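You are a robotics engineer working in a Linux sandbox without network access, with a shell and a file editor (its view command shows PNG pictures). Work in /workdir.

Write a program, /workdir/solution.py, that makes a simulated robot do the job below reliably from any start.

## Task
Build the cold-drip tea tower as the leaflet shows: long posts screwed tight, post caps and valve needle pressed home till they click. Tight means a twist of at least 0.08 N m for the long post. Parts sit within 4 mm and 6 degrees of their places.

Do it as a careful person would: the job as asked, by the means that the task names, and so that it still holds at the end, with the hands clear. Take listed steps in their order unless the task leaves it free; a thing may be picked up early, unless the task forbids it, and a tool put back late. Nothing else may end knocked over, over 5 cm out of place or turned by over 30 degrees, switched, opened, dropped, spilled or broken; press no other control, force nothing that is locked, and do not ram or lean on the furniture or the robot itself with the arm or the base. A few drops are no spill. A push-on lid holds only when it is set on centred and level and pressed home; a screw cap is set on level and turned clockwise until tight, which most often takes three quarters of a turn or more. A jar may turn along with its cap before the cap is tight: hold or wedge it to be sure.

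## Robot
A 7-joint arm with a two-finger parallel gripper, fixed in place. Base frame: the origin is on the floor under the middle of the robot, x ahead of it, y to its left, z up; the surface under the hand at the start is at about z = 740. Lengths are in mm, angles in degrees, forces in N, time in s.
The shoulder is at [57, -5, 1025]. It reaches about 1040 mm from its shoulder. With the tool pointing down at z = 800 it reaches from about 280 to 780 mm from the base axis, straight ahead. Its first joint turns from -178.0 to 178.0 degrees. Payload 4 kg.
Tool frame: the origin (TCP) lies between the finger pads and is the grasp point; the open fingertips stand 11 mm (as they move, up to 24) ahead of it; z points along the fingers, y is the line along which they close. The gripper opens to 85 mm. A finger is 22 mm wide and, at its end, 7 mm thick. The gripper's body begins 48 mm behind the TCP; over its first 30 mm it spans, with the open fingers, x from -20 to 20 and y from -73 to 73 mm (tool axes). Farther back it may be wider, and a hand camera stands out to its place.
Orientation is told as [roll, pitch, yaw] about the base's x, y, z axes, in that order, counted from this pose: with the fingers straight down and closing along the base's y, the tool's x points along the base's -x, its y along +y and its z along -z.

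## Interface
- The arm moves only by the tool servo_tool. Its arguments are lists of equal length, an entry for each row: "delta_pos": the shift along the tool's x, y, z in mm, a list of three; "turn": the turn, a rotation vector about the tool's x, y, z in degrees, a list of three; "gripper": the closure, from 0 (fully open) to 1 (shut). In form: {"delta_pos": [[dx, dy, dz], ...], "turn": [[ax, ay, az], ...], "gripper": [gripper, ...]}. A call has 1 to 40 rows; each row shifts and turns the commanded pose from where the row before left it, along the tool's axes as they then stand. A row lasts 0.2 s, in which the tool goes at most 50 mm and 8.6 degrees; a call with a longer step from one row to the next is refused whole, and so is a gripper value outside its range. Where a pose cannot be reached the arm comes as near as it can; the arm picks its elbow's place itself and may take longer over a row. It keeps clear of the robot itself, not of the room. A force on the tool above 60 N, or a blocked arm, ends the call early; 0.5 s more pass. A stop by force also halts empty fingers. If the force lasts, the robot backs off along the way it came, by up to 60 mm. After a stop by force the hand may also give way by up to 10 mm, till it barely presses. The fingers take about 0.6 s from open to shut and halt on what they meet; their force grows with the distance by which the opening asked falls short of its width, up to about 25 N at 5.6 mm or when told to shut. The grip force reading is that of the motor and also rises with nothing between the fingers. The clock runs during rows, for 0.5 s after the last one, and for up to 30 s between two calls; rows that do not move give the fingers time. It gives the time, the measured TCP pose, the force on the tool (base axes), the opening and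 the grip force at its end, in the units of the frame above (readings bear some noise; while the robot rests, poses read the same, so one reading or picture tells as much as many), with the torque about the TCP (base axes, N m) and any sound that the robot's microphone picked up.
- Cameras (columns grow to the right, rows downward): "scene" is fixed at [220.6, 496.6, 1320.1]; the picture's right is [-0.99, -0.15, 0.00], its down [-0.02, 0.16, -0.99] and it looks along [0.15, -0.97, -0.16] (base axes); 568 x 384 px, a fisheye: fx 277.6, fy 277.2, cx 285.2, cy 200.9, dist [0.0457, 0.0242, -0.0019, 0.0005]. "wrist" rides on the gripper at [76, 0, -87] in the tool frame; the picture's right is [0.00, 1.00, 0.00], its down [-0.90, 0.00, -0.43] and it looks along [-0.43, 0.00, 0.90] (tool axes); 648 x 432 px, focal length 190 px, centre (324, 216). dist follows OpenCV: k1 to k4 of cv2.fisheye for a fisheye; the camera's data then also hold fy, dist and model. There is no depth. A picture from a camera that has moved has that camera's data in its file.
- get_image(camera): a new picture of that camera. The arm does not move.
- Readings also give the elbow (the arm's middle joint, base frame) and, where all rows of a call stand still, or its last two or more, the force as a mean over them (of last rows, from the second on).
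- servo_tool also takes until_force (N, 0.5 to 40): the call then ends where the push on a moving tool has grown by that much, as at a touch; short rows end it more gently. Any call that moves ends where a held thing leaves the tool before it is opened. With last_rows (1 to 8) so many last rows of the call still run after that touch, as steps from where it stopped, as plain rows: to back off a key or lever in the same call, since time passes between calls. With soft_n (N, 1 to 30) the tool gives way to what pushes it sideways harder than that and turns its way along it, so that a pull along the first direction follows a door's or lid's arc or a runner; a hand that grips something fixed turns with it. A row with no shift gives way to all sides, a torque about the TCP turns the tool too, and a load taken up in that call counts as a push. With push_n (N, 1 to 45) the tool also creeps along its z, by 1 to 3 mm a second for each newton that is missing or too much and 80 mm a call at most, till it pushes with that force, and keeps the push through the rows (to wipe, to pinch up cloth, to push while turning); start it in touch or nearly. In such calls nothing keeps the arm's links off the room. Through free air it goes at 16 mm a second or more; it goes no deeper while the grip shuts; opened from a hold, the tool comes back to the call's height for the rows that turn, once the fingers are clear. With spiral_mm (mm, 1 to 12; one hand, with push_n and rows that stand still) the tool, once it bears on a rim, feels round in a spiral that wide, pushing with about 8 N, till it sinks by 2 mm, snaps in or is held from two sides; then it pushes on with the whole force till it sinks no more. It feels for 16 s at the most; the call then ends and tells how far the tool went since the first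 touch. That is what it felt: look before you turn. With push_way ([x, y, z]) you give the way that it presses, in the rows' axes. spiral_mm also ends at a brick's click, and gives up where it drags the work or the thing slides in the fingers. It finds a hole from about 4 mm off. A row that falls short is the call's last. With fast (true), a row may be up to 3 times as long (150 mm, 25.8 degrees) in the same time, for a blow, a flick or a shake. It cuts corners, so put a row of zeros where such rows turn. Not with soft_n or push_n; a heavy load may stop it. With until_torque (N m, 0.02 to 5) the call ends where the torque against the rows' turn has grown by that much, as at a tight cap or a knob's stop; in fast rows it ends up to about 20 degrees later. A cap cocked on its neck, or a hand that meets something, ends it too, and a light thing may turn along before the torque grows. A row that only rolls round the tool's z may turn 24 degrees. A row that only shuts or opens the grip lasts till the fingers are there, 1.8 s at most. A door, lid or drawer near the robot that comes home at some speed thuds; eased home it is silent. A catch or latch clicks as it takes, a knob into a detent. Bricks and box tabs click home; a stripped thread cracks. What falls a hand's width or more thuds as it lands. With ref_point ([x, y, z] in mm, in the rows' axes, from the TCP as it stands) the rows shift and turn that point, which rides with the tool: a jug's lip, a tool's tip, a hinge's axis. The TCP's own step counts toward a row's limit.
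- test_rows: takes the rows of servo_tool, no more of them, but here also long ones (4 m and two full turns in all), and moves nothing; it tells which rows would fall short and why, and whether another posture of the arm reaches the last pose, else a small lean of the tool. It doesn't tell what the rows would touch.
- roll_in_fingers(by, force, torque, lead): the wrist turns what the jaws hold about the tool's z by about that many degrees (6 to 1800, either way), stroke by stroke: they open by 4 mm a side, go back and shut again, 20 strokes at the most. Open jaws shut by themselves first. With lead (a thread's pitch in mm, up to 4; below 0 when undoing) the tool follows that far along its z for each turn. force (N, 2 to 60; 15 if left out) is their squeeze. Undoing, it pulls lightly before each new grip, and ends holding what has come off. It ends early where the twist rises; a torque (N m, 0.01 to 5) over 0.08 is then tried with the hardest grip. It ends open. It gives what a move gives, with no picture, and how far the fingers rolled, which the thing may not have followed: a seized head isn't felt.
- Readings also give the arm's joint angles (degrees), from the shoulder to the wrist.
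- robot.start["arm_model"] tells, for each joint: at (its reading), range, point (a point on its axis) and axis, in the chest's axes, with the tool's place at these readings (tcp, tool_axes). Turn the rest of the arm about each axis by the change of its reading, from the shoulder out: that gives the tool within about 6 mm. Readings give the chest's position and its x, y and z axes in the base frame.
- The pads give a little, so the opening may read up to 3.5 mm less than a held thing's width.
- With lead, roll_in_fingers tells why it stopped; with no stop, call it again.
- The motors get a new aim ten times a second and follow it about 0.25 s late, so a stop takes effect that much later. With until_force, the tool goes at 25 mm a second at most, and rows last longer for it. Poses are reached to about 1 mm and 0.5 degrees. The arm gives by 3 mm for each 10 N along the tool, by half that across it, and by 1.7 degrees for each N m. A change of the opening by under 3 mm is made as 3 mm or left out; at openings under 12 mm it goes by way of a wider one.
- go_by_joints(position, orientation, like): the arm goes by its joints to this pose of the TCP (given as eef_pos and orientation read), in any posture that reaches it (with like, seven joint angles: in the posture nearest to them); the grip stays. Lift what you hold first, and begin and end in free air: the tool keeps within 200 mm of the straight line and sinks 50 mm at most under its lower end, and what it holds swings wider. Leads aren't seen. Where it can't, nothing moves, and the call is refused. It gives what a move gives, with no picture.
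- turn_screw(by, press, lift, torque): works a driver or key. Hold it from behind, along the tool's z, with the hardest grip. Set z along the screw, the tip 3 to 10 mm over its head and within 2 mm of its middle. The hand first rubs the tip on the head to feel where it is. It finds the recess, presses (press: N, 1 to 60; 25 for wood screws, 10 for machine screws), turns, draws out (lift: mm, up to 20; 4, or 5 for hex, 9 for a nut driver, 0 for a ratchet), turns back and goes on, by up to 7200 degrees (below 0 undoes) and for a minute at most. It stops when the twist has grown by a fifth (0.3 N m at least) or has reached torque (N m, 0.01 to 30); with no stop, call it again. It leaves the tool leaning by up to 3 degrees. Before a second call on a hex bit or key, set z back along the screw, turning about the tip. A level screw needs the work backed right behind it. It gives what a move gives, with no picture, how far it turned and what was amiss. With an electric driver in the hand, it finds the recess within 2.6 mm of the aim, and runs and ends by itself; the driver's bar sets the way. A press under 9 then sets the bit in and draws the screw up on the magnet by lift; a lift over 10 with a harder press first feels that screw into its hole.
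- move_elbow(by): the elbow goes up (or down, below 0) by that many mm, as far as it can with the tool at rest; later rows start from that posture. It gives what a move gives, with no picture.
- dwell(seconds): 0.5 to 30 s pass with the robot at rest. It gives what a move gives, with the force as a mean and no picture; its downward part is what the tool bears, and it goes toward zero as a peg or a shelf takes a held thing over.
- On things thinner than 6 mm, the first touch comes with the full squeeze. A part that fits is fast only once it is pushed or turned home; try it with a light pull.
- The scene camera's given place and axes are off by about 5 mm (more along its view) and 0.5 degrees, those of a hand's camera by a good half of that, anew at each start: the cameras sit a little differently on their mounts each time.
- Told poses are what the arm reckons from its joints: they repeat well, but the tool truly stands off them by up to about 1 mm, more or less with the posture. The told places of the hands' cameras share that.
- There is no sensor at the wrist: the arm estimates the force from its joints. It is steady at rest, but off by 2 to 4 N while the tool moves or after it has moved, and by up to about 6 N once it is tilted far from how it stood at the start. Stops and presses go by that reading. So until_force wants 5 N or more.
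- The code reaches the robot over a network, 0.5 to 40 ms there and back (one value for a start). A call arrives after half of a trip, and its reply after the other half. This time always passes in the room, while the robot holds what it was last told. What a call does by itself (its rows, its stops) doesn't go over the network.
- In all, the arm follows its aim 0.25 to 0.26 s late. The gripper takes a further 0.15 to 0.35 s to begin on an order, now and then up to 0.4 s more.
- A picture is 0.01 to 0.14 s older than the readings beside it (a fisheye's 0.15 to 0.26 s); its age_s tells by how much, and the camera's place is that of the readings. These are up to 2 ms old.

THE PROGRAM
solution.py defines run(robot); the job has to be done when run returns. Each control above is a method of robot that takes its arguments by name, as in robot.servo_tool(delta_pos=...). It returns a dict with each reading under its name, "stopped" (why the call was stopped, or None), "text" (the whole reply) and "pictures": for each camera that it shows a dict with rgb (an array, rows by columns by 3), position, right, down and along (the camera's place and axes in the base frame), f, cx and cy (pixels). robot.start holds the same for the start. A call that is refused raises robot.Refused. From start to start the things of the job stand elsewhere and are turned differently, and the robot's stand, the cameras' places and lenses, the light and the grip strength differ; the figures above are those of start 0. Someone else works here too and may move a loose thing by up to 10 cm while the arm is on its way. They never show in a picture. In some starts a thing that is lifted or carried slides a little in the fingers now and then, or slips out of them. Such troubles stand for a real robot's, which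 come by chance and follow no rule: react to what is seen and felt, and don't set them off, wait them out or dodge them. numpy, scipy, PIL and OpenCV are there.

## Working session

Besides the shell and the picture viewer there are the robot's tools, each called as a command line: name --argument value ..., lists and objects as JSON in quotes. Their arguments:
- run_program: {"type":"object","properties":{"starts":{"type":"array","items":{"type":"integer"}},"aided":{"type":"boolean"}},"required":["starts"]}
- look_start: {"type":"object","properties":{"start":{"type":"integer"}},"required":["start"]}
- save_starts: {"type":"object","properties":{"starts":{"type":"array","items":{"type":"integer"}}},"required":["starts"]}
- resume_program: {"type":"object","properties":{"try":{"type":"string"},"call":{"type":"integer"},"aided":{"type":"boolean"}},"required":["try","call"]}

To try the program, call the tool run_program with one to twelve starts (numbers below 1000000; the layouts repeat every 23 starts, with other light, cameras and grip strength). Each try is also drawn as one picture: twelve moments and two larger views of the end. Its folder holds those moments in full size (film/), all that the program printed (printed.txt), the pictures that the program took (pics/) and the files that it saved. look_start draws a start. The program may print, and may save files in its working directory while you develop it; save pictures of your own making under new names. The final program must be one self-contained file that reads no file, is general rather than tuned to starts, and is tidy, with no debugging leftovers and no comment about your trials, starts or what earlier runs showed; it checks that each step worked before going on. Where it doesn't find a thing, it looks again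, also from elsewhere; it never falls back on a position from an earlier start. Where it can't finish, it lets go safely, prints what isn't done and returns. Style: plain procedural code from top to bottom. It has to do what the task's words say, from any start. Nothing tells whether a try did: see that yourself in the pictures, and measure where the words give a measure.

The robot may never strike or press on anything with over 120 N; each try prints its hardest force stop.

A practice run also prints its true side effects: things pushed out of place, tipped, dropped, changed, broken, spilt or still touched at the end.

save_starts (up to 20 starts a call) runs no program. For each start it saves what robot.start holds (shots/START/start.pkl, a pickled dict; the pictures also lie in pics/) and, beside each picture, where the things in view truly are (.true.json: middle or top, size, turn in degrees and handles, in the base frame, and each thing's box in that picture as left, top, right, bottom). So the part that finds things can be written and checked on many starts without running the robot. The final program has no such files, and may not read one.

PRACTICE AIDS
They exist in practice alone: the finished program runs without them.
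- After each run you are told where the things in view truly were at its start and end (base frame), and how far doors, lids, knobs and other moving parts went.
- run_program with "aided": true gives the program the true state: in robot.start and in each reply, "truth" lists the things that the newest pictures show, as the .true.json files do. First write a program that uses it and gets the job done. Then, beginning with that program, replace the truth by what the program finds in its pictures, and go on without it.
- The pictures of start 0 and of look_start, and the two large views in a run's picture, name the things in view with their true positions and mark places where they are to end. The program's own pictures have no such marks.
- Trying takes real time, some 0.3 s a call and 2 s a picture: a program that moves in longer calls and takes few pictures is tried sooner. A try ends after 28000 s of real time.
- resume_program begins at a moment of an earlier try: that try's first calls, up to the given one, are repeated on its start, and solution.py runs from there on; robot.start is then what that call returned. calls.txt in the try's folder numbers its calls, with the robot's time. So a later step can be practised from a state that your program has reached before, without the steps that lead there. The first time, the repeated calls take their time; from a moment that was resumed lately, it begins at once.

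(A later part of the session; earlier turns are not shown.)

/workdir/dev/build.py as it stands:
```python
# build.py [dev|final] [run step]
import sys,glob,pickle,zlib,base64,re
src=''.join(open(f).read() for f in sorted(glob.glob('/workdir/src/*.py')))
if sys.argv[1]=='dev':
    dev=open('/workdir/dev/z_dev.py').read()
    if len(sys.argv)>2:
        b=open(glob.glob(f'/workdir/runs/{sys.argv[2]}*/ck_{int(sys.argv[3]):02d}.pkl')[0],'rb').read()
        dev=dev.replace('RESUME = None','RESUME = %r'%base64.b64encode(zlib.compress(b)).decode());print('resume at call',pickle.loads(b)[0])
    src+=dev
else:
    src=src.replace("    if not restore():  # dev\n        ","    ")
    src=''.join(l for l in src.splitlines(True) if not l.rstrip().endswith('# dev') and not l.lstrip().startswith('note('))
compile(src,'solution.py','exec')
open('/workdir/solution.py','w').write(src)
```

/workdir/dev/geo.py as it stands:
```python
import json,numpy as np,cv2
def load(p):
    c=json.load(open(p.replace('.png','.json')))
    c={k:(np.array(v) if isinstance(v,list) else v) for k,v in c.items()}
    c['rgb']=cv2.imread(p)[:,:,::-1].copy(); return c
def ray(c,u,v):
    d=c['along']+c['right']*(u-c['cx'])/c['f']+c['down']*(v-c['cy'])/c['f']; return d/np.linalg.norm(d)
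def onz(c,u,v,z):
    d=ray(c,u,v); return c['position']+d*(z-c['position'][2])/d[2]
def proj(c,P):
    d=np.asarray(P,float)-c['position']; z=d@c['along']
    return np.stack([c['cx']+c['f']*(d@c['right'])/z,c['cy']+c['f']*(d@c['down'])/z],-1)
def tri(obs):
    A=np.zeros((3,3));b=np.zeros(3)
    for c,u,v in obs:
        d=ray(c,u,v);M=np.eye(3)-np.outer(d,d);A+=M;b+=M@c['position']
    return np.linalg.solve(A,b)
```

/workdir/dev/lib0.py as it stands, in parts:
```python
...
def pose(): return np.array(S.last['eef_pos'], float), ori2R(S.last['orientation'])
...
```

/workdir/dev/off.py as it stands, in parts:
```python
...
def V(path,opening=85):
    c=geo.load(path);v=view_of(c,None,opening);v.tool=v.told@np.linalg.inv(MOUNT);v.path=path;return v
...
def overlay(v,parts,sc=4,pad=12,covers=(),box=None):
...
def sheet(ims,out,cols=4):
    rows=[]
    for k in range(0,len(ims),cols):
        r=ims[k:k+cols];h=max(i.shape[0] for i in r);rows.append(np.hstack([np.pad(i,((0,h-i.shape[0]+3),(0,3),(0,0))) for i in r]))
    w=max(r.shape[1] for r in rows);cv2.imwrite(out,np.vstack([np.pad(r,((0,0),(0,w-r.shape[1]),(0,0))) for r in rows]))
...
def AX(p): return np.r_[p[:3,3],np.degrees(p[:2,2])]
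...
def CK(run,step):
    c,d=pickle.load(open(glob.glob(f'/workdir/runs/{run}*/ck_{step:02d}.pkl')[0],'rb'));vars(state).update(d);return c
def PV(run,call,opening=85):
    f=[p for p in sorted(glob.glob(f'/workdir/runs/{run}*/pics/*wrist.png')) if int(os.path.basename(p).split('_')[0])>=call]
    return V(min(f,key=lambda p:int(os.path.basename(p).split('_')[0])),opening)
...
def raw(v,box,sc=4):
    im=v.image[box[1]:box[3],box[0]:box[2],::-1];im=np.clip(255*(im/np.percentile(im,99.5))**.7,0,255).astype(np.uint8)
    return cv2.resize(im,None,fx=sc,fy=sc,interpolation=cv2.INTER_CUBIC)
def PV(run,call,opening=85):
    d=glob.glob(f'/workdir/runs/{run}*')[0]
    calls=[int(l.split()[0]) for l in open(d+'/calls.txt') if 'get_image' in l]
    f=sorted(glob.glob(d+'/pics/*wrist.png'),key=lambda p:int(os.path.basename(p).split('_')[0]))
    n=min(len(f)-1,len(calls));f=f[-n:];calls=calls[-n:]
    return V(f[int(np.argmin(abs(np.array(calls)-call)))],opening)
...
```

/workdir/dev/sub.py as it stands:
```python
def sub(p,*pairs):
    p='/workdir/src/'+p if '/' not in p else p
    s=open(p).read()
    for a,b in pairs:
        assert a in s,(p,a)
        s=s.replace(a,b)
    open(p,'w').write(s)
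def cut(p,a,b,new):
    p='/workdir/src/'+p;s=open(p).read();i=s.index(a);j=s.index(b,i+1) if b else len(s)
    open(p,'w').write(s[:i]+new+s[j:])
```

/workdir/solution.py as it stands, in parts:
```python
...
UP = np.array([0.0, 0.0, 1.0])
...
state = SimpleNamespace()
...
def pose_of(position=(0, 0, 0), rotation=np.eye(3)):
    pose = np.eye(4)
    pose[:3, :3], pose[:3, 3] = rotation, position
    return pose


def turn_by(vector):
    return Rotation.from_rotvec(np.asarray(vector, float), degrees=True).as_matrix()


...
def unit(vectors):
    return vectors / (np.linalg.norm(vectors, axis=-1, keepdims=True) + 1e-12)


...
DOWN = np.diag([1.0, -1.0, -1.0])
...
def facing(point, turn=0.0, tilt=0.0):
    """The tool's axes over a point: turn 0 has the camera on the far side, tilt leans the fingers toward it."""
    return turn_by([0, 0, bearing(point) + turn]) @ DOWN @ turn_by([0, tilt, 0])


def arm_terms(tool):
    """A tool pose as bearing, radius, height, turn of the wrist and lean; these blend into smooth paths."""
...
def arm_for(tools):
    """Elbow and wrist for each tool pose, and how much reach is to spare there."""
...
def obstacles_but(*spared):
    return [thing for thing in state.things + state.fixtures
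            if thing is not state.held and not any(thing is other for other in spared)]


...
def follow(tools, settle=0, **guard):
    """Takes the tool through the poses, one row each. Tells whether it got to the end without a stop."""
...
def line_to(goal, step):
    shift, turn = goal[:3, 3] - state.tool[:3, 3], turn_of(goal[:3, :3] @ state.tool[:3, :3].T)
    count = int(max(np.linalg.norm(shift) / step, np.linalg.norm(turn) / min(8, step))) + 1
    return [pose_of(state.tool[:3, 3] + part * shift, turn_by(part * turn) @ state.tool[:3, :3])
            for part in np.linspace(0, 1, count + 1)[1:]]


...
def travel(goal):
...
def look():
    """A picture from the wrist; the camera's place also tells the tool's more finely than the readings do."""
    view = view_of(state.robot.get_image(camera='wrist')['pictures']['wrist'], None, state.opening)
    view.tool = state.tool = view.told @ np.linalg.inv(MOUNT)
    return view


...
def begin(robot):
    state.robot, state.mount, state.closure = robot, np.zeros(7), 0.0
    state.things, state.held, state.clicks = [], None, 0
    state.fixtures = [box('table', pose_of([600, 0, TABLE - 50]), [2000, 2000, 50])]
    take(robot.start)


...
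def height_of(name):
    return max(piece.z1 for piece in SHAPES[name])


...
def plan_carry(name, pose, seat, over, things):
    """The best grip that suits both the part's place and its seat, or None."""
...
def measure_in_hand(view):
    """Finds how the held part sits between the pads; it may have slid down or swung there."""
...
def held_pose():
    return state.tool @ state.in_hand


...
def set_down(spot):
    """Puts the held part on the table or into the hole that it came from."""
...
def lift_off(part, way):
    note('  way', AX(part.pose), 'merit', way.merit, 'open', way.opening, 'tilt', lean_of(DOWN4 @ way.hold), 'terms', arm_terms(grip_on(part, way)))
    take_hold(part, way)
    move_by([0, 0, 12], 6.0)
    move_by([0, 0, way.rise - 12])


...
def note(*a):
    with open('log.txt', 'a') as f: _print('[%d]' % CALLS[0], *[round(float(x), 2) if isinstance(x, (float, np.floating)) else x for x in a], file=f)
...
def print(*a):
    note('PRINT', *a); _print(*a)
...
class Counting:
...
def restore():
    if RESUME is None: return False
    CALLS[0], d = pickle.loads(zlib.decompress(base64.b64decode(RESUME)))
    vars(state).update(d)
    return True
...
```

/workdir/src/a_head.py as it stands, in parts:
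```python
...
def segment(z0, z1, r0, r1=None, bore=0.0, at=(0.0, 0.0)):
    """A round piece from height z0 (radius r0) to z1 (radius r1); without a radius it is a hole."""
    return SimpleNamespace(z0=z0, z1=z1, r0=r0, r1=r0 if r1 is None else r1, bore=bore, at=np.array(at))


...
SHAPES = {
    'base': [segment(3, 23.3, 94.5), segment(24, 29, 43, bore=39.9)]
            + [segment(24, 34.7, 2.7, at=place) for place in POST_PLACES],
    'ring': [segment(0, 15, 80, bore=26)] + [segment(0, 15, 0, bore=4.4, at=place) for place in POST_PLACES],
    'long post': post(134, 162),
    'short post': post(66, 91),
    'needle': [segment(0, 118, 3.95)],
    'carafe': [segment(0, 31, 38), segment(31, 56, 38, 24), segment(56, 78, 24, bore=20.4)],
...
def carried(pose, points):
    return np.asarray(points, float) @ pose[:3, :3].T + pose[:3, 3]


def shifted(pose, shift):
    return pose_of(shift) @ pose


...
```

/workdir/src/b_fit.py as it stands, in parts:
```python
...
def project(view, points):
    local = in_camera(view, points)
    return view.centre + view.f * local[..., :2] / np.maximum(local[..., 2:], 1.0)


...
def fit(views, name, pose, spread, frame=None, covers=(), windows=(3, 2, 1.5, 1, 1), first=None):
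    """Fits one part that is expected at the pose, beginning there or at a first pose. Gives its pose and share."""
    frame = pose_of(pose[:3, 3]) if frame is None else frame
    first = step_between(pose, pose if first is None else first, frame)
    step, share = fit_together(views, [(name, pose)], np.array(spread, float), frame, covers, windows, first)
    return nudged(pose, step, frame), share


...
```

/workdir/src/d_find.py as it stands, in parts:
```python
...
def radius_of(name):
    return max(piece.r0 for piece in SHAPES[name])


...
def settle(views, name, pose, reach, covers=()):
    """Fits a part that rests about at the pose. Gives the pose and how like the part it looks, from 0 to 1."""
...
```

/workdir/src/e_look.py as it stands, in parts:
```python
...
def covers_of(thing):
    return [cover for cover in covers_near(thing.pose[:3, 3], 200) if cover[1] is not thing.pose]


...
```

resume_program --try "017_start27" --call 38 --aided true

```text
start 27: the program ran to its end; ended at 78 s after 11 calls; force stops 0; side effects: dt needle is still touched; picture: runs/020_start27/film.png
truly, at the start (base frame, mm): tower base middle [488.0, 11.0, 757.0], turned 103.0 degrees; short post middle [497.0, 390.0, 791.0], turned 97.0 degrees; short post middle [547.0, 396.0, 791.0], turned 97.0 degrees; short post middle [597.0, 402.0, 791.0], turned 97.0 degrees; shelf ring middle [399.0, 242.0, 747.0], turned 110.0 degrees; shelf ring middle [601.0, 242.0, 747.0], turned 161.0 degrees; glass carafe middle [554.0, -180.0, 779.0], turned 95.0 degrees; carafe funnel middle [790.0, -275.0, 748.0], turned -2.0 degrees; short leaf glass middle [529.0, -297.0, 767.0], turned -114.0 degrees; tall water glass middle [558.0, -448.0, 787.0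], turned -8.0 degrees; stemmed leaf filter middle [323.0, -375.0, 777.0], turned -108.0 degrees; drip spreader middle [447.0, -296.0, 748.0], turned -107.0 degrees; ice grid middle [464.0, -157.0, 773.0], turned -96.0 degrees; wooden lid middle [367.0, -174.0, 748.0], turned 125.0 degrees; long post middle [492.0, 438.0, 827.0], turned 97.0 degrees; post cap middle [317.0, 70.0, 750.0], turned -14.0 degrees
truly, at the end (base frame, mm): tower base middle [488.0, 11.0, 757.0], turned 103.0 degrees; short post middle [497.0, 390.0, 791.0], turned 97.0 degrees; short post middle [547.0, 396.0, 791.0], turned 97.0 degrees; short post middle [597.0, 402.0, 791.0], turned 97.0 degrees; shelf ring middle [399.0, 242.0, 747.0], turned 110.0 degrees; shelf ring middle [601.0, 242.0, 747.0], turned 161.0 degrees; glass carafe middle [554.0, -180.0, 779.0], turned 95.0 degrees; carafe funnel middle [790.0, -275.0, 748.0], turned -2.0 degrees; short leaf glass middle [529.0, -297.0, 767.0], turned -114.0 degrees; tall water glass middle [558.0, -448.0, 787.0], turned -8.0 degrees; stemmed leaf filter middle [323.0, -375.0, 777.0], turned -108.0 degrees; drip spreader middle [447.0, -296.0, 748.0], turned -107.0 degrees; ice grid middle [464.0, -157.0, 773.0], turned -96.0 degrees; wooden lid middle [367.0, -174.0, 748.0], turned 125.0 degrees; long post middle [492.0, 438.0, 827.0], turned 97.0 degrees; post cap middle [317.0, 70.0, 750.0], turned -14.0 degrees
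needle there is no clear way for the arm
```

```bash
cd /workdir && cat > dev/exp.py <<'E'

def run(robot):
    begin(Counting(robot)); restore(); state.done=0
    c=robot.get_image(camera='scene')['pictures']['scene'];cam=np.array(c['position']);al=np.array(c['along']);al[2]=0;al=unit(al)
    out=[]
    ray=al*np.cos(.5)-UP*np.sin(.5);ax=al*np.sin(.5)+UP*np.cos(.5)
    for name in ('needle','cap','filter','ice grid','lid','spreader','funnel','short post','long post','water glass','carafe'):
      try:
        part=min((t for t in state.things if t.name==name),key=lambda t:np.linalg.norm(t.pose[:2,3]))
        way=plan_carry(name,part.pose,part.pose,30,obstacles_but(part))
        note('STEP',name)
        lift_off(part,way)
        mid=pose_of([330,330,1080],facing([330,330,0],60))
        travel(mid); measure_in_hand(look())
        for z in (0,height_of(name)) if height_of(name)>30 else (6,):
            p=cam+200*ray-z*ax
            R=np.stack([-ray,np.cross(-ax,-ray),-ax],1)
            T=pose_of([0,0,0],R);T[:3,:3]=turn_by(np.degrees(np.cross((T@state.in_hand)[:3,2],ax)))@R;T[:3,3]=p-(T@state.in_hand)[:3,3]
            note(arm_for(T[None])[2],arm_terms(T))
            follow(line_to(T,25),settle=2)
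            r=robot.get_image(camera='scene');out.append((name,z,r['pictures']['scene'],held_pose()))
        pickle.dump(out,open('log.pkl','wb'))
        follow(line_to(mid,25),settle=2)
        set_down(part.pose)
      except Trouble as t:
        print(name,t)
        if state.held: return
E
python dev/build.py dev 017_start27 0 && cat dev/exp.py >> solution.py
```

```text
resume at call 38
```

resume_program --try "017_start27" --call 38 --aided true

```text
start 27: the program ran to its end; ended at 199 s after 88 calls; force stops 0; side effects: none; picture: runs/021_start27/film.png
truly, at the start (base frame, mm): tower base middle [488.0, 11.0, 757.0], turned 103.0 degrees; short post middle [497.0, 390.0, 791.0], turned 97.0 degrees; short post middle [547.0, 396.0, 791.0], turned 97.0 degrees; short post middle [597.0, 402.0, 791.0], turned 97.0 degrees; shelf ring middle [399.0, 242.0, 747.0], turned 110.0 degrees; shelf ring middle [601.0, 242.0, 747.0], turned 161.0 degrees; glass carafe middle [554.0, -180.0, 779.0], turned 95.0 degrees; carafe funnel middle [790.0, -275.0, 748.0], turned -2.0 degrees; short leaf glass middle [529.0, -297.0, 767.0], turned -114.0 degrees; tall water glass middle [558.0, -448.0, 787.0], turned -8.0 degrees; stemmed leaf filter middle [323.0, -375.0, 777.0], turned -108.0 degrees; drip spreader middle [447.0, -296.0, 748.0], turned -107.0 degrees; ice grid middle [464.0, -157.0, 773.0], turned -96.0 degrees; wooden lid middle [367.0, -174.0, 748.0], turned 125.0 degrees; long post middle [492.0, 438.0, 827.0], turned 97.0 degrees; post cap middle [317.0, 70.0, 750.0], turned -14.0 degrees
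truly, at the end (base frame, mm): tower base middle [488.0, 11.0, 757.0], turned 103.0 degrees; short post middle [497.0, 390.0, 791.0], turned 97.0 degrees; short post middle [547.0, 396.0, 791.0], turned 97.0 degrees; short post middle [597.0, 402.0, 791.0], turned 97.0 degrees; shelf ring middle [399.0, 242.0, 747.0], turned 110.0 degrees; shelf ring middle [601.0, 242.0, 747.0], turned 161.0 degrees; glass carafe middle [554.0, -180.0, 779.0], turned 95.0 degrees; carafe funnel middle [790.0, -275.0, 748.0], turned -2.0 degrees; short leaf glass middle [529.0, -297.0, 767.0], turned -114.0 degrees; tall water glass middle [558.0, -448.0, 787.0], turned -8.0 degrees; stemmed leaf filter middle [323.0, -374.0, 777.0], turned -104.0 degrees; drip spreader middle [447.0, -296.0, 748.0], turned -107.0 degrees; ice grid middle [515.0, -108.0, 757.0], turned -32.0 degrees; wooden lid middle [367.0, -174.0, 748.0], turned 125.0 degrees; long post middle [492.0, 438.0, 827.0], turned 97.0 degrees; post cap middle [317.0, 70.0, 750.0], turned -44.0 degrees
ice grid the arm was stopped: stopped in row 4: the held thing left the tool; the commanded pose is now the measured one
```

```bash
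cd /workdir && cut -c1-190 runs/021_start27/log.txt | tail -32; cat > dev/hand.py <<'E'
exec(open('/workdir/dev/off.py').read())
L=pickle.load(open(sys.argv[1]+'/log.pkl','rb'))
def pj(c,P):
    R=np.stack([c['right'],c['down'],c['along']],1);l=(P-np.array(c['position']))@R
    r=np.linalg.norm(l[...,:2],axis=-1);th=np.arctan2(r,l[...,2]);k=c['dist']
    d=th*(1+k[0]*th**2+k[1]*th**4+k[2]*th**6+k[3]*th**8)
    return l[...,:2]/r[...,None]*d[...,None]*[c['f'],c.get('fy',c['f'])]+[c['cx']-.5,c['cy']-.5]
ims=[];s=4
for name,z,c,T in L:
    side=unit(np.cross(T[:3,2],c['position']-T[:3,3]));R=radius_of(name)+12
    u=np.arange(-R,R,1/s);w=np.arange(height_of(name)+15,-15,-1/s)
    P=T[:3,3]+u[None,:,None]*side+w[:,None,None]*T[:3,2]
    im=cv2.remap(c['rgb'],pj(c,P).astype(np.float32),None,cv2.INTER_CUBIC)[...,::-1]
    im=(255*np.clip(im/np.percentile(im,99),0,1)**.7).astype(np.uint8)
    for k in range(-10,int(w[0]),10): cv2.line(im,(0,int((w[0]-k)*s)),(12 if k else 30,int((w[0]-k)*s)),(0,0,255),1)
    ims.append(im)
sheet(ims,'v/a.png',12)
E
python dev/hand.py runs/021_start27
```

```text
[59]     short 33.25 [0.17 0.12] [-0.7, -0.5, 3.1] [0.16, 0.32, 0.08]
[62] STEP cap
[62]   way [316.96  69.   740.     0.    -0.  ] merit 12.04 open 37 tilt 0.0 terms [ 15.03 266.06 767.5   29.97   0.     0.  ]
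[65]   hover [ 0.14  0.06 -0.  ] 1.0
[68]   close [ 0.2   0.01 -0.  ] 0.82 off [-0.02  0.29 -0.84 -0.04 -0.03  0.01]
[70]   width 18.9
[70]   in hand [-0.13  0.    0.1   0.   -0.1   0.  ]
[74]   held [-0.01 -0.07  0.05 -0.01 -0.07  0.  ] 0.61 free [-0.18 -0.07  0.23 -0.01 -1.07 -0.  ] 0.61
[74] [82.68] [  57.52  552.1  1243.35   19.16    9.46  -27.22]
[78]   held [ 0.    0.1   0.03  0.   -0.04 -0.  ] 0.71 free [ 0.15  0.22 -0.2   0.   -1.06  0.  ] 0.73
[82]     at 5 [ 0.04  0.27  0.22 -0.05 -0.21  0.1 ]
[83]     short -0.28 [0.04 0.37] [0.0, -0.4, 1.4] [0.27, 0.15, 0.01]
[86] STEP filter
[86]   way [ 321.66 -378.5   740.      0.     -0.  ] merit 19.99 open 26 tilt 0.0 terms [-55.34 460.14 824.     0.34  -0.     0.  ]
[89]   hover [0.82 3.06 0.  ] 0.7
[92]   close [ 0.02 -0.07  0.  ] 0.8 off [ 0.23  0.17  0.15 -0.13 -0.04 -0.09]
[93]   width 8.0
[93]   in hand [ 0.65  0.   -0.2  -0.   -0.1   0.  ]
[97]   held [0.89 0.12 0.52 0.03 0.62 0.  ] 0.63 free [-1.67 -0.    2.99 -0.05  2.8   0.  ] 0.83
[97] [39.87] [  56.47  524.4  1301.4    20.22    9.02  -24.34]
[98] [70.55] [  57.73  557.6  1236.9    18.97    8.48  -24.53]
[102]   held [-0.06  0.08  0.08  0.05 -0.03 -0.  ] 0.81 free [ 2.19 -0.02  1.65 -0.04 -2.53  0.  ] 0.83
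[106]     at 5 [ 0.28  0.    0.03 -0.02 -0.26  0.09]
[107]     short 4.13 [0.48 0.2 ] [-0.8, 0.4, 1.6] [0.23, 0.12, 0.29]
[110] STEP ice grid
[110]   way [ 463.83 -158.82  740.      0.     -0.  ] merit 19.96 open 33 tilt 0.0 terms [-21.47 433.94 816.5    1.47  -0.     0.  ]
[113]   hover [0.11 1.15 0.  ] 0.88
[116]   close [ 0.39  0.01 -0.  ] 0.81 off [-1.11 -0.16 -0.08  0.16  0.16  0.28]
[118]   width 14.3
[118]   in hand [ 0.71  0.   -0.1   0.    0.1   0.  ]
[120]     STOP stopped in row 4: the held thing left the tool; the commanded pose is now the measured one
[120] PRINT ice grid the arm was stopped: stopped in row 4: the held thing left the tool; the commanded pose is now the measured one
```

View /workdir/v/a.png

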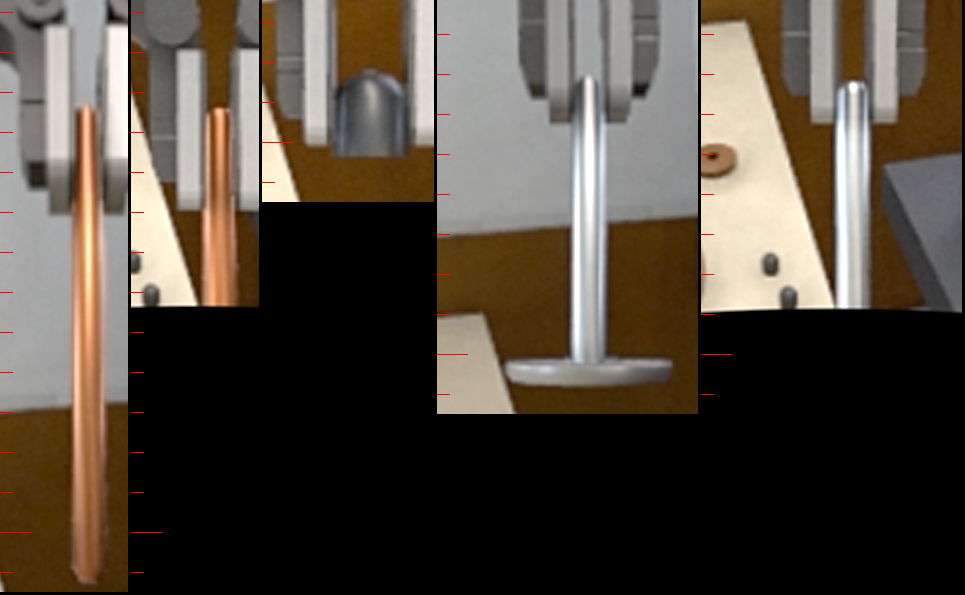

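```bash
cd /workdir && cut -c1-190 runs/021_start27/log.txt | head -14; tail -5 runs/021_start27/calls.txt; python - <<'E'
import pickle,cv2
T=pickle.load(open('runs/021_start27/truth.pkl','rb'))
print(len(T),[a[0] for a in T][-6:])
print([x for x in T[-1][1] if 'grid' in x['name']])
im=cv2.imread('runs/021_start27/film.png');cv2.imwrite('v/a.png',im[600:])
E
```

```text
[38] STEP needle
[38]   way [448.16 380.61 746.    -0.    -0.  ] merit 19.99 open 26 tilt 0.0 terms [ 44.44 543.63 865.5    0.56   0.    -0.  ]
[41]   hover [ 0.93  3.62 -0.  ] 0.87
[44]   close [ 0.03  0.01 -0.  ] 0.79 off [ 0.2  -0.65  0.84 -0.12 -0.35  0.41]
[46]   width 8.0
[46]   in hand [-0.76  0.   -0.31 -0.   -0.4   0.  ]
[50]   held [-0.01  0.04  0.03  0.   -0.08 -0.  ] 0.37 free [-0.51  0.49 -9.34 -0.11 -4.8  -0.  ] 0.62
[50] [65.95] [  56.03  512.28 1320.85   20.67   12.04  -31.63]
[51] [118.08] [  58.05  565.57 1217.29   18.65   10.92  -32.03]
[55]   held [-0.04 -0.19 -0.02  0.12 -0.02  0.  ] 0.7 free [ 0.53 -0.35  9.56  0.15  3.68  0.  ] 0.72
[59]     short 33.25 [0.17 0.12] [-0.7, -0.5, 3.1] [0.16, 0.32, 0.08]
[62] STEP cap
[62]   way [316.96  69.   740.     0.    -0.  ] merit 12.04 open 37 tilt 0.0 terms [ 15.03 266.06 767.5   29.97   0.     0.  ]
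[65]   hover [ 0.14  0.06 -0.  ] 1.0
122 194.1 s get_image
123 195.1 s servo_tool
124 196.4 s servo_tool
125 197.7 s servo_tool
126 198.9 s servo_toolTraceback (most recent call last):
  File "<stdin>", line 2, in <module>
FileNotFoundError: [Errno 2] No such file or directory: 'runs/021_start27/truth.pkl'
```

View /workdir/v/a.png

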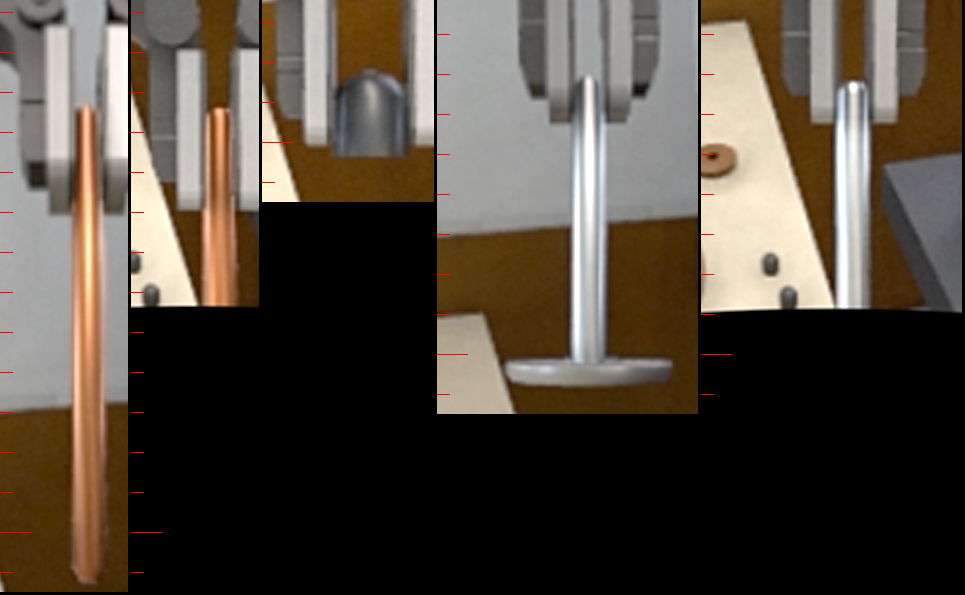

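```bash
cd /workdir && grep -il needle shots/*/pics/*.true.json | head; python - <<'E'
import pickle,glob,json
S=set()
for f in glob.glob('runs/*/truth.pkl'):
    T=pickle.load(open(f,'rb'))
    for a in T:
        for x in (a[1] if isinstance(a,tuple) else [a]): S.add((x['name'],tuple(x['size'])))
for s in sorted(S): print(s)
E
cat > dev/q.py <<'E'
exec(open('/workdir/dev/off.py').read())
for run,cs in (('017_start27',(406,409,415)),('021',(41,44,50,55))):
  CK('017_start27',17);name='needle'
  part=[t for t in state.things if t.name==name][0]
  vs=[PV(run,c,26 if k<2 else 8) for k,c in enumerate(cs)]
  if run=='021':
      f=sorted(glob.glob('runs/021*/pics/*wrist.png'));print(f[:6]);vs=[V(p,26 if k<2 else 8) for k,p in enumerate(f[-13:][:0])]
      continue
  for L in (117,118,119,120,121,122):
    SHAPES[name]=[segment(0,2,2.8,3.95),segment(2,L-2,3.95),segment(L-2,L,3.95,2.9)]
    pose,al=settle(vs[:1],name,part.pose,6,covers_of(part))
    pc,sh=fit(vs[:2],name,pose,[1.5,1.5,0,0,0,0]);pf,sf=fit(vs[:2],name,pose,[1.5,1.5,0,2,2,0],pose_of(pose[:3,3]+[0,0,12]))
    print(L,AX(pc),'%.2f'%sh,AX(pf),'%.2f'%sf,[np.round(AX(fit([v],name,pose,[1.5,1.5,0,0,0,0])[0])[:2],2) for v in vs[:2]])
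v=vs[1];ims=[]
for v in vs[:2]:
  for z in (24,118):
    c=project(v,carried(pose,[0,0,z])).astype(int);h=14;b=(c[0]-h,c[1]-h,c[0]+h,c[1]+h)
    im=raw(v,b,10)
    for zz,r in ((24,4.6),(120,2.9)):
        a=np.linspace(0,6.28,16);q=project(v,carried(pc,np.c_[r*np.cos(a),r*np.sin(a),zz+0*a]))
        for p in q: cv2.circle(im,tuple(np.round((p-b[:2]+.5)*10).astype(int)),1,(255,0,0),-1)
    ims.append(im)
sheet(ims,'v/a.png',4)
E
python dev/q.py
```

```text
('carafe funnel', (54.0, 54.0, 17.0))
('drip spreader', (57.0, 57.0, 17.0))
('glass carafe', (76.0, 76.0, 78.0))
('ice grid', (50.0, 50.0, 66.0))
('long post', (16.0, 16.0, 162.0))
('post cap', (19.0, 19.0, 21.0))
('shelf ring', (155.0, 155.0, 15.0))
('short leaf glass', (59.0, 59.0, 72.0))
('short post', (16.0, 16.0, 91.0))
('stemmed leaf filter', (41.0, 41.0, 74.0))
('tall water glass', (59.0, 59.0, 94.0))
('tower base', (190.0, 190.0, 35.0))
('wooden lid', (60.0, 60.0, 17.0))
117 [447.29 382.57 746.    -0.    -0.  ] 0.91 [447.22 382.5  746.     0.03   0.04] 0.91 [array([447.4 , 382.77]), array([447.19, 382.43])]
118 [447.83 383.16 746.    -0.    -0.  ] 0.90 [447.59 382.89 746.     0.11   0.13] 0.90 [array([447.83, 383.21]), array([447.82, 383.1 ])]
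119 [448.34 383.72 746.    -0.    -0.  ] 0.90 [447.96 383.3  746.     0.19   0.21] 0.90 [array([448.25, 383.67]), array([448.42, 383.78])]
120 [448.87 384.28 746.     0.    -0.  ] 0.87 [448.33 383.7  746.     0.26   0.29] 0.88 [array([448.67, 384.13]), array([449.03, 384.45])]
121 [449.33 384.77 746.     0.    -0.  ] 0.83 [448.72 384.11 746.     0.31   0.33] 0.80 [array([449.11, 384.59]), array([449.64, 385.14])]
122 [449.65 385.14 746.     0.    -0.  ] 0.78 [449.16 384.61 746.     0.24   0.27] 0.78 [array([449.55, 385.05]), array([450.27, 385.77])]
['runs/021_start27/pics/047_wrist.png', 'runs/021_start27/pics/051_wrist.png', 'runs/021_start27/pics/055_wrist.png', 'runs/021_start27/pics/063_wrist.png', 'runs/021_start27/pics/071_wrist.png', 'runs/021_start27/pics/083_wrist.png']Traceback (most recent call last):
  File "/workdir/dev/q.py", line 14, in <module>
    v=vs[1];ims=[]
      ~~^^^
IndexError: list index out of range
```

View /workdir/v/a.png

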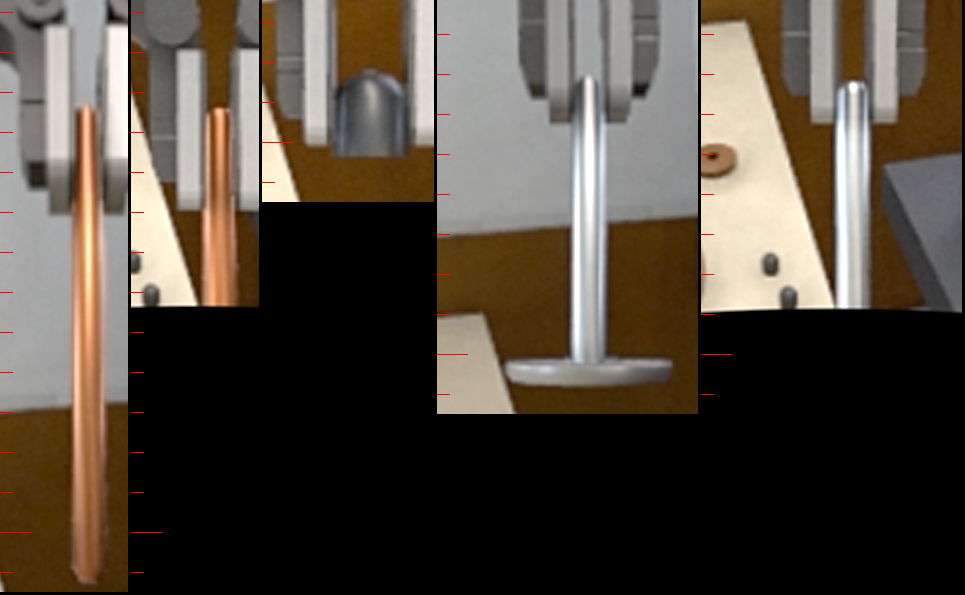

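```bash
cd /workdir && cat >> dev/off.py <<'E'
def PV(run,call,opening=85):
    d=glob.glob(f'/workdir/runs/{run}*')[0]
    calls=[int(l.split()[0]) for l in open(d+'/calls.txt') if 'get_image' in l]
    f=sorted([p for p in glob.glob(d+'/pics/*.png') if not os.path.basename(p).startswith('000')],key=lambda p:int(os.path.basename(p).split('_')[0]))
    n=min(len(f),len(calls));f=f[-n:];calls=calls[-n:]
    return V(f[int(np.argmin(abs(np.array(calls)-call)))],opening)
E
ls runs/021_start27/pics | head -12; grep -n get_image runs/021_start27/calls.txt | sed -n 19,30p
cat > dev/q.py <<'E'
exec(open('/workdir/dev/off.py').read())
ims=[]
for run,cs in (('017_start27',(406,409,415)),('021',(42,45,51,58))):
  CK('017_start27',17);name='needle'
  part=[t for t in state.things if t.name==name][0]
  vs=[PV(run,c,26 if k<2 else 8) for k,c in enumerate(cs)];print([v.path[-14:] for v in vs])
  L=118
  SHAPES[name]=[segment(0,4,2.3,3.95),segment(4,L-2,3.95),segment(L-2,L,3.95,2.9)]
  pose,al=settle(vs[:1],name,part.pose,6,covers_of(part))
  pc,sh=fit(vs[1:2],name,pose,[1.5,1.5,0,0,0,0]);print(AX(pc),sh)
  e=np.linalg.inv(vs[1].tool)@pc;e[1,3]-=carried(e,[0,0,95])[1]
  for v in vs[2:]:
    state.held=part;state.tool=v.tool;state.opening=8;state.in_hand=e.copy();p=v.tool@e
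    measure_in_hand(v)
    for z in (1,117):
        c=project(v,carried(p,[0,0,z])).astype(int);h=12;b=(c[0]-h,c[1]-h,c[0]+h,c[1]+h)
        ims.append(overlay(v,[(name,p)],10,box=b))
sheet(ims,'v/a.png',6)
E
python dev/q.py
```

```text
047_wrist.json
047_wrist.png
048_scene.json
048_scene.png
051_wrist.json
051_wrist.png
055_wrist.json
055_wrist.png
063_wrist.json
063_wrist.png
065_scene.json
065_scene.png
38:38 65.4 s get_image
39:39 65.5 s get_image
42:42 70.5 s get_image
45:45 73.8 s get_image
51:51 82.5 s get_image
53:53 85.8 s get_image
55:55 87.7 s get_image
58:58 94.9 s get_image
68:68 106.5 s get_image
71:71 112.5 s get_image
77:77 121.1 s get_image
79:79 124.0 s get_image
['/441_wrist.png', '/445_wrist.png', '/451_wrist.png']
[447.81 383.1  746.     0.    -0.  ] 0.8769230769230769
  held [ 0.01  0.12  0.03 -0.04 -0.04 -0.  ] 0.7142857142857143 free [-0.02  0.13  0.07 -0.05 -0.05 -0.  ] 0.7142857142857143
['/051_wrist.png', '/055_wrist.png', '/063_wrist.png', '/071_wrist.png']
[448.23 383.26 746.    -0.    -0.  ] 0.8307692307692308
  held [-0.37  0.05 -0.34 -0.01  0.05 -0.  ] 0.3859144573912762 free [-0.77  0.17 -6.97 -0.19 -4.37 -0.  ] 0.471201545857325
  held [-0.64 -0.05 -0.58  0.07  0.06  0.  ] 0.720597376075329 free [-0.21 -0.07 -1.74  0.12  0.05  0.  ] 0.8569273829098195
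```

```bash
cd /workdir && cat > dev/q.py <<'E'
exec(open('/workdir/dev/off.py').read())
ims=[]
for run,cs in (('017_start27',(406,409,415)),('021',(42,45,51,58))):
  CK('017_start27',17);name='needle'
  part=[t for t in state.things if t.name==name][0]
  vs=[PV(run,c,26 if k<2 else 8) for k,c in enumerate(cs)]
  L=118
  SHAPES[name]=[segment(0,4,2.3,3.95),segment(4,L-2,3.95),segment(L-2,L,3.95,2.9)]
  pose,al=settle(vs[:1],name,part.pose,6,covers_of(part))
  pc,sh=fit(vs[1:2],name,pose,[1.5,1.5,0,0,0,0])
  e=np.linalg.inv(vs[1].tool)@pc;e[1,3]-=carried(e,[0,0,95])[1]
  for v in vs[2:]:
    p=v.tool@e;b=(300,190,348,310)
    ims+=[raw(v,b,5),overlay(v,[(name,p)],5,box=b)]
sheet(ims,'v/a.png',6)
E
python dev/q.py
```

```text
(no output)
```

View /workdir/v/a.png

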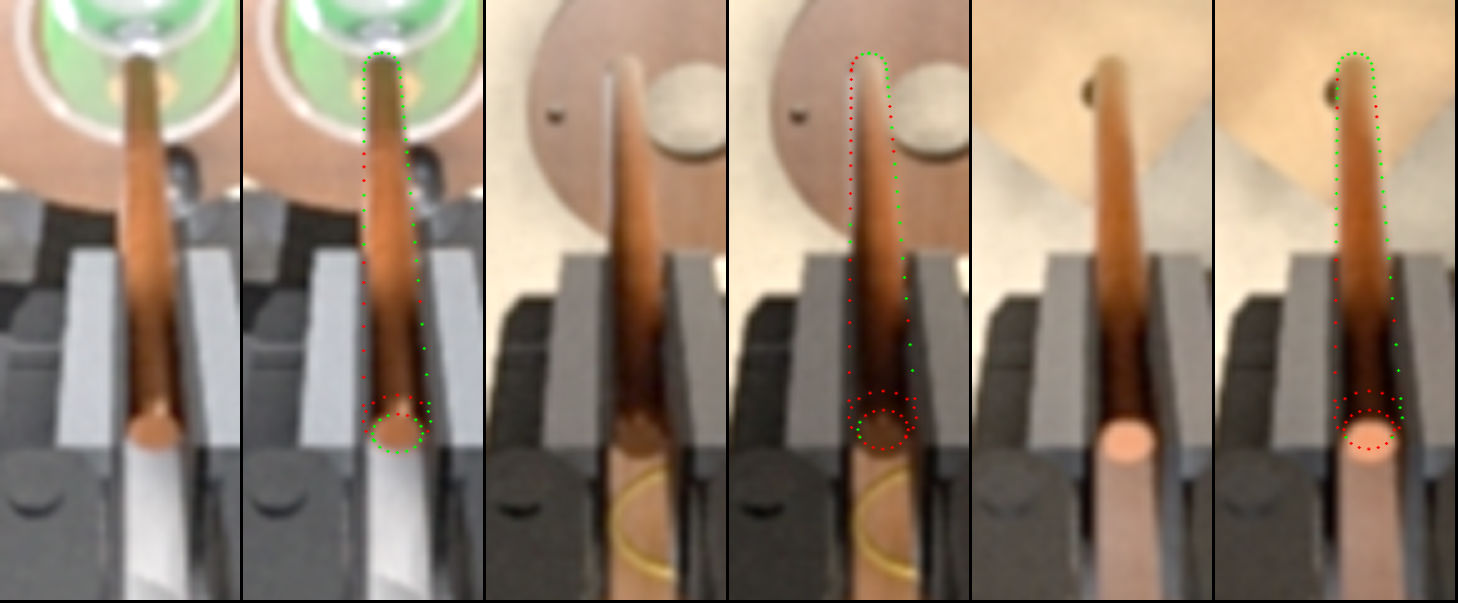

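```bash
cd /workdir && python - <<'E'
exec(open('dev/sub.py').read())
sub('a_head.py',("'needle': [segment(0, 118, 3.95)]","'needle': [segment(0, 4, 2.3, 3.95), segment(4, 116, 3.95), segment(116, 118, 3.95, 2.9)]"))
E
sed -i "s/for name in ('needle'.*/for name in ('ice grid','lid','spreader','funnel','filter','short post','long post','water glass','leaf glass','ring'):/; s/for z in (0,height_of(name)) if height_of(name)>30 else (6,):/for z in (0,height_of(name)) if height_of(name)>30 else (0,8):/" dev/exp.py
python - <<'E'
s=open('/workdir/dev/exp.py').read()
s=s.replace("ray=al*np.cos(.5)-UP*np.sin(.5);ax=al*np.sin(.5)+UP*np.cos(.5)","a=.35;ray=al*np.cos(a)-UP*np.sin(a);ax=al*np.sin(a)+UP*np.cos(a);print(cam,al)")
s=s.replace("mid=pose_of([330,330,1080],facing([330,330,0],60))","q=cam+330*al;q[2]=1080;mid=pose_of(q,turn_by([0,0,np.degrees(np.arctan2(-al[1],-al[0]))])@DOWN)")
s=s.replace("            follow(line_to(T,25),settle=2)","""            for d in range(0,150,10):
                if arm_for(shifted(T,d*ray)[None])[2][0]>0: break
            follow(line_to(shifted(T,d*ray),25),settle=2)""")
open('/workdir/dev/exp.py','w').write(s)
E
python dev/build.py dev 017_start23 0 && cat dev/exp.py >> solution.py; cat start0/pics/000_scene.json | head -c 300; python -c "
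import json;print(json.load(open('/workdir/runs/017_start23/pics/000_scene.json'))['position'])"
```

```text
resume at call 38
{"position": [220.6, 496.6, 1320.1], "right": [-0.9884, -0.152, 0.0], "down": [-0.0249, 0.1622, -0.9865], "along": [0.15, -0.975, -0.1641], "f": 277.6, "cx": 285.2, "cy": 200.9, "fy": 277.2, "dist": [0.0457, 0.0242, -0.0019, 0.0005], "model": "fisheye", "age_s": 0.201}[220.2, -497.0, 1318.9]
```

```bash
cd /workdir && ls && ls runs | tail -20 && wc -l src/*.py dev/*.py && cat src/a_head.py
```

```text
dev
pics
runs
shots
solution.py
src
start0
v
014_start23
014_start24
014_start26
014_start27
014_start28
014_start31
014_start32
014_start33
014_start34
014_start39
014_start40
014_start41
015_start23
016_start23
017_start23
017_start27
018_start23
019_start27
020_start27
021_start27
   109 src/a_head.py
   273 src/b_fit.py
   251 src/c_move.py
   286 src/d_find.py
   134 src/e_look.py
    94 src/f_plan.py
   270 src/g_work.py
   126 src/h_run.py
    14 dev/build.py
    11 dev/crop.py
    29 dev/exp.py
    17 dev/geo.py
    17 dev/hand.py
    17 dev/kin.py
    16 dev/leaf.py
    93 dev/lib0.py
     6 dev/m1.py
    16 dev/m2.py
     6 dev/m3.py
    65 dev/meas.py
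    11 dev/mont.py
    12 dev/o1.py
    12 dev/o2.py
    98 dev/off.py
    23 dev/p1.py
    10 dev/p2.py
    15 dev/q.py
    14 dev/s1.py
    29 dev/s2.py
    40 dev/s3.py
    16 dev/s4.py
    22 dev/s5.py
     9 dev/s6.py
    10 dev/sub.py
    19 dev/t1.py
    11 dev/t2.py
    19 dev/t3.py
     6 dev/tr.py
    46 dev/z_dev.py
  2272 total
"""Builds the cold-drip tea tower in the order of its leaflet.

Every part is known as a stack of round segments. The program finds the parts by colour and
outline in the wrist camera's pictures, measures each held part and its seat in the same picture,
lowers it under a force guard and looks at the result. Lengths are in mm, angles in degrees.
A pose is a 4 x 4 matrix; a part's origin is the middle of its foot and its z is its axis.
"""
from functools import cache
from types import SimpleNamespace

import cv2
import numpy as np
from scipy.spatial.transform import Rotation

TABLE = 740.0
RACK_FLOOR, RACK_TOP = TABLE + 6, TABLE + 30
UP = np.array([0.0, 0.0, 1.0])
POST_CIRCLE = 66.0
POST_PLACES = [(POST_CIRCLE * np.cos(a), POST_CIRCLE * np.sin(a)) for a in np.radians([90, 210, 330])]


def segment(z0, z1, r0, r1=None, bore=0.0, at=(0.0, 0.0)):
    """A round piece from height z0 (radius r0) to z1 (radius r1); without a radius it is a hole."""
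    return SimpleNamespace(z0=z0, z1=z1, r0=r0, r1=r0 if r1 is None else r1, bore=bore, at=np.array(at))


def post(shoulder, top):
    return [segment(0, shoulder, 7.94), segment(shoulder, top - 2.3, 3.95), segment(top - 2.3, top, 3.95, 2.5)]


SHAPES = {
    'base': [segment(3, 23.3, 94.5), segment(24, 29, 43, bore=39.9)]
            + [segment(24, 34.7, 2.7, at=place) for place in POST_PLACES],
    'ring': [segment(0, 15, 80, bore=26)] + [segment(0, 15, 0, bore=4.4, at=place) for place in POST_PLACES],
    'long post': post(134, 162),
    'short post': post(66, 91),
    'needle': [segment(0, 4, 2.3, 3.95), segment(4, 116, 3.95), segment(116, 118, 3.95, 2.9)],
    'carafe': [segment(0, 31, 38), segment(31, 56, 38, 24), segment(56, 78, 24, bore=20.4)],
    'leaf glass': [segment(0, 9.5, 6.8), segment(9.5, 54, 24.8), segment(54, 72, 29.7, bore=21.5)],
    'water glass': [segment(0, 9.5, 6.8), segment(9.5, 40, 24.8), segment(40, 94, 29.7, bore=26)],
    'funnel': [segment(0, 7, 19.5), segment(7, 16.5, 27)],
    'spreader': [segment(0, 7, 20.5), segment(7, 16.5, 28.5, bore=8.9)],
    'lid': [segment(0, 6, 25), segment(6, 16.5, 30, bore=8.4)],
    'filter': [segment(0, 3, 20.6), segment(3, 72.5, 3.9), segment(72.5, 73.5, 3.9, 3)],
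    'ice grid': [segment(0, 3, 25.1), segment(3, 64.5, 7.4), segment(64.5, 66, 7.4, 6.5, bore=4.5)],
    'cap': [segment(0, 12, 9.5), segment(12, 15.5, 9.5, 8.6), segment(15.5, 18.5, 8.6, 6.4), segment(18.5, 20.5, 6.4, 3)],
}
SHAPES['base marks'] = SHAPES['base'][2:]
SHAPES['ring marks'] = [segment(15, 15, 0, bore=4.4, at=place) for place in POST_PLACES]
RACKED = ('long post', 'short post', 'needle')
GLASSES = ('carafe', 'leaf glass', 'water glass')

state = SimpleNamespace()


# ---------------------------------------------------------------- geometry

def pose_of(position=(0, 0, 0), rotation=np.eye(3)):
    pose = np.eye(4)
    pose[:3, :3], pose[:3, 3] = rotation, position
    return pose


def turn_by(vector):
    return Rotation.from_rotvec(np.asarray(vector, float), degrees=True).as_matrix()


def turn_of(rotation):
    return Rotation.from_matrix(rotation).as_rotvec(degrees=True)


def standing(x, y, z=TABLE, yaw=0.0):
    return pose_of((x, y, z), turn_by([0, 0, yaw]))


def carried(pose, points):
    return np.asarray(points, float) @ pose[:3, :3].T + pose[:3, 3]


def shifted(pose, shift):
    return pose_of(shift) @ pose


def nudged(pose, step, frame):
    """The pose moved by step: a shift along the frame's axes and a turn about them."""
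    return frame @ pose_of(step[:3], turn_by(step[3:])) @ np.linalg.inv(frame) @ pose


def unit(vectors):
    return vectors / (np.linalg.norm(vectors, axis=-1, keepdims=True) + 1e-12)


def lean_of(pose):
    return np.degrees(np.arccos(np.clip(pose[2, 2], -1, 1)))


def yaw_of(pose):
    return np.degrees(np.arctan2(pose[1, 0], pose[0, 0]))


def wrapped(angle, period=360.0):
    return (angle + period / 2) % period - period / 2


def finger_reach(opening):
    """How far the fingertips stand ahead of the TCP."""
    return min(24.5, np.sqrt(57.15 ** 2 - (opening / 2 - 5.2) ** 2) - 32.3)
```

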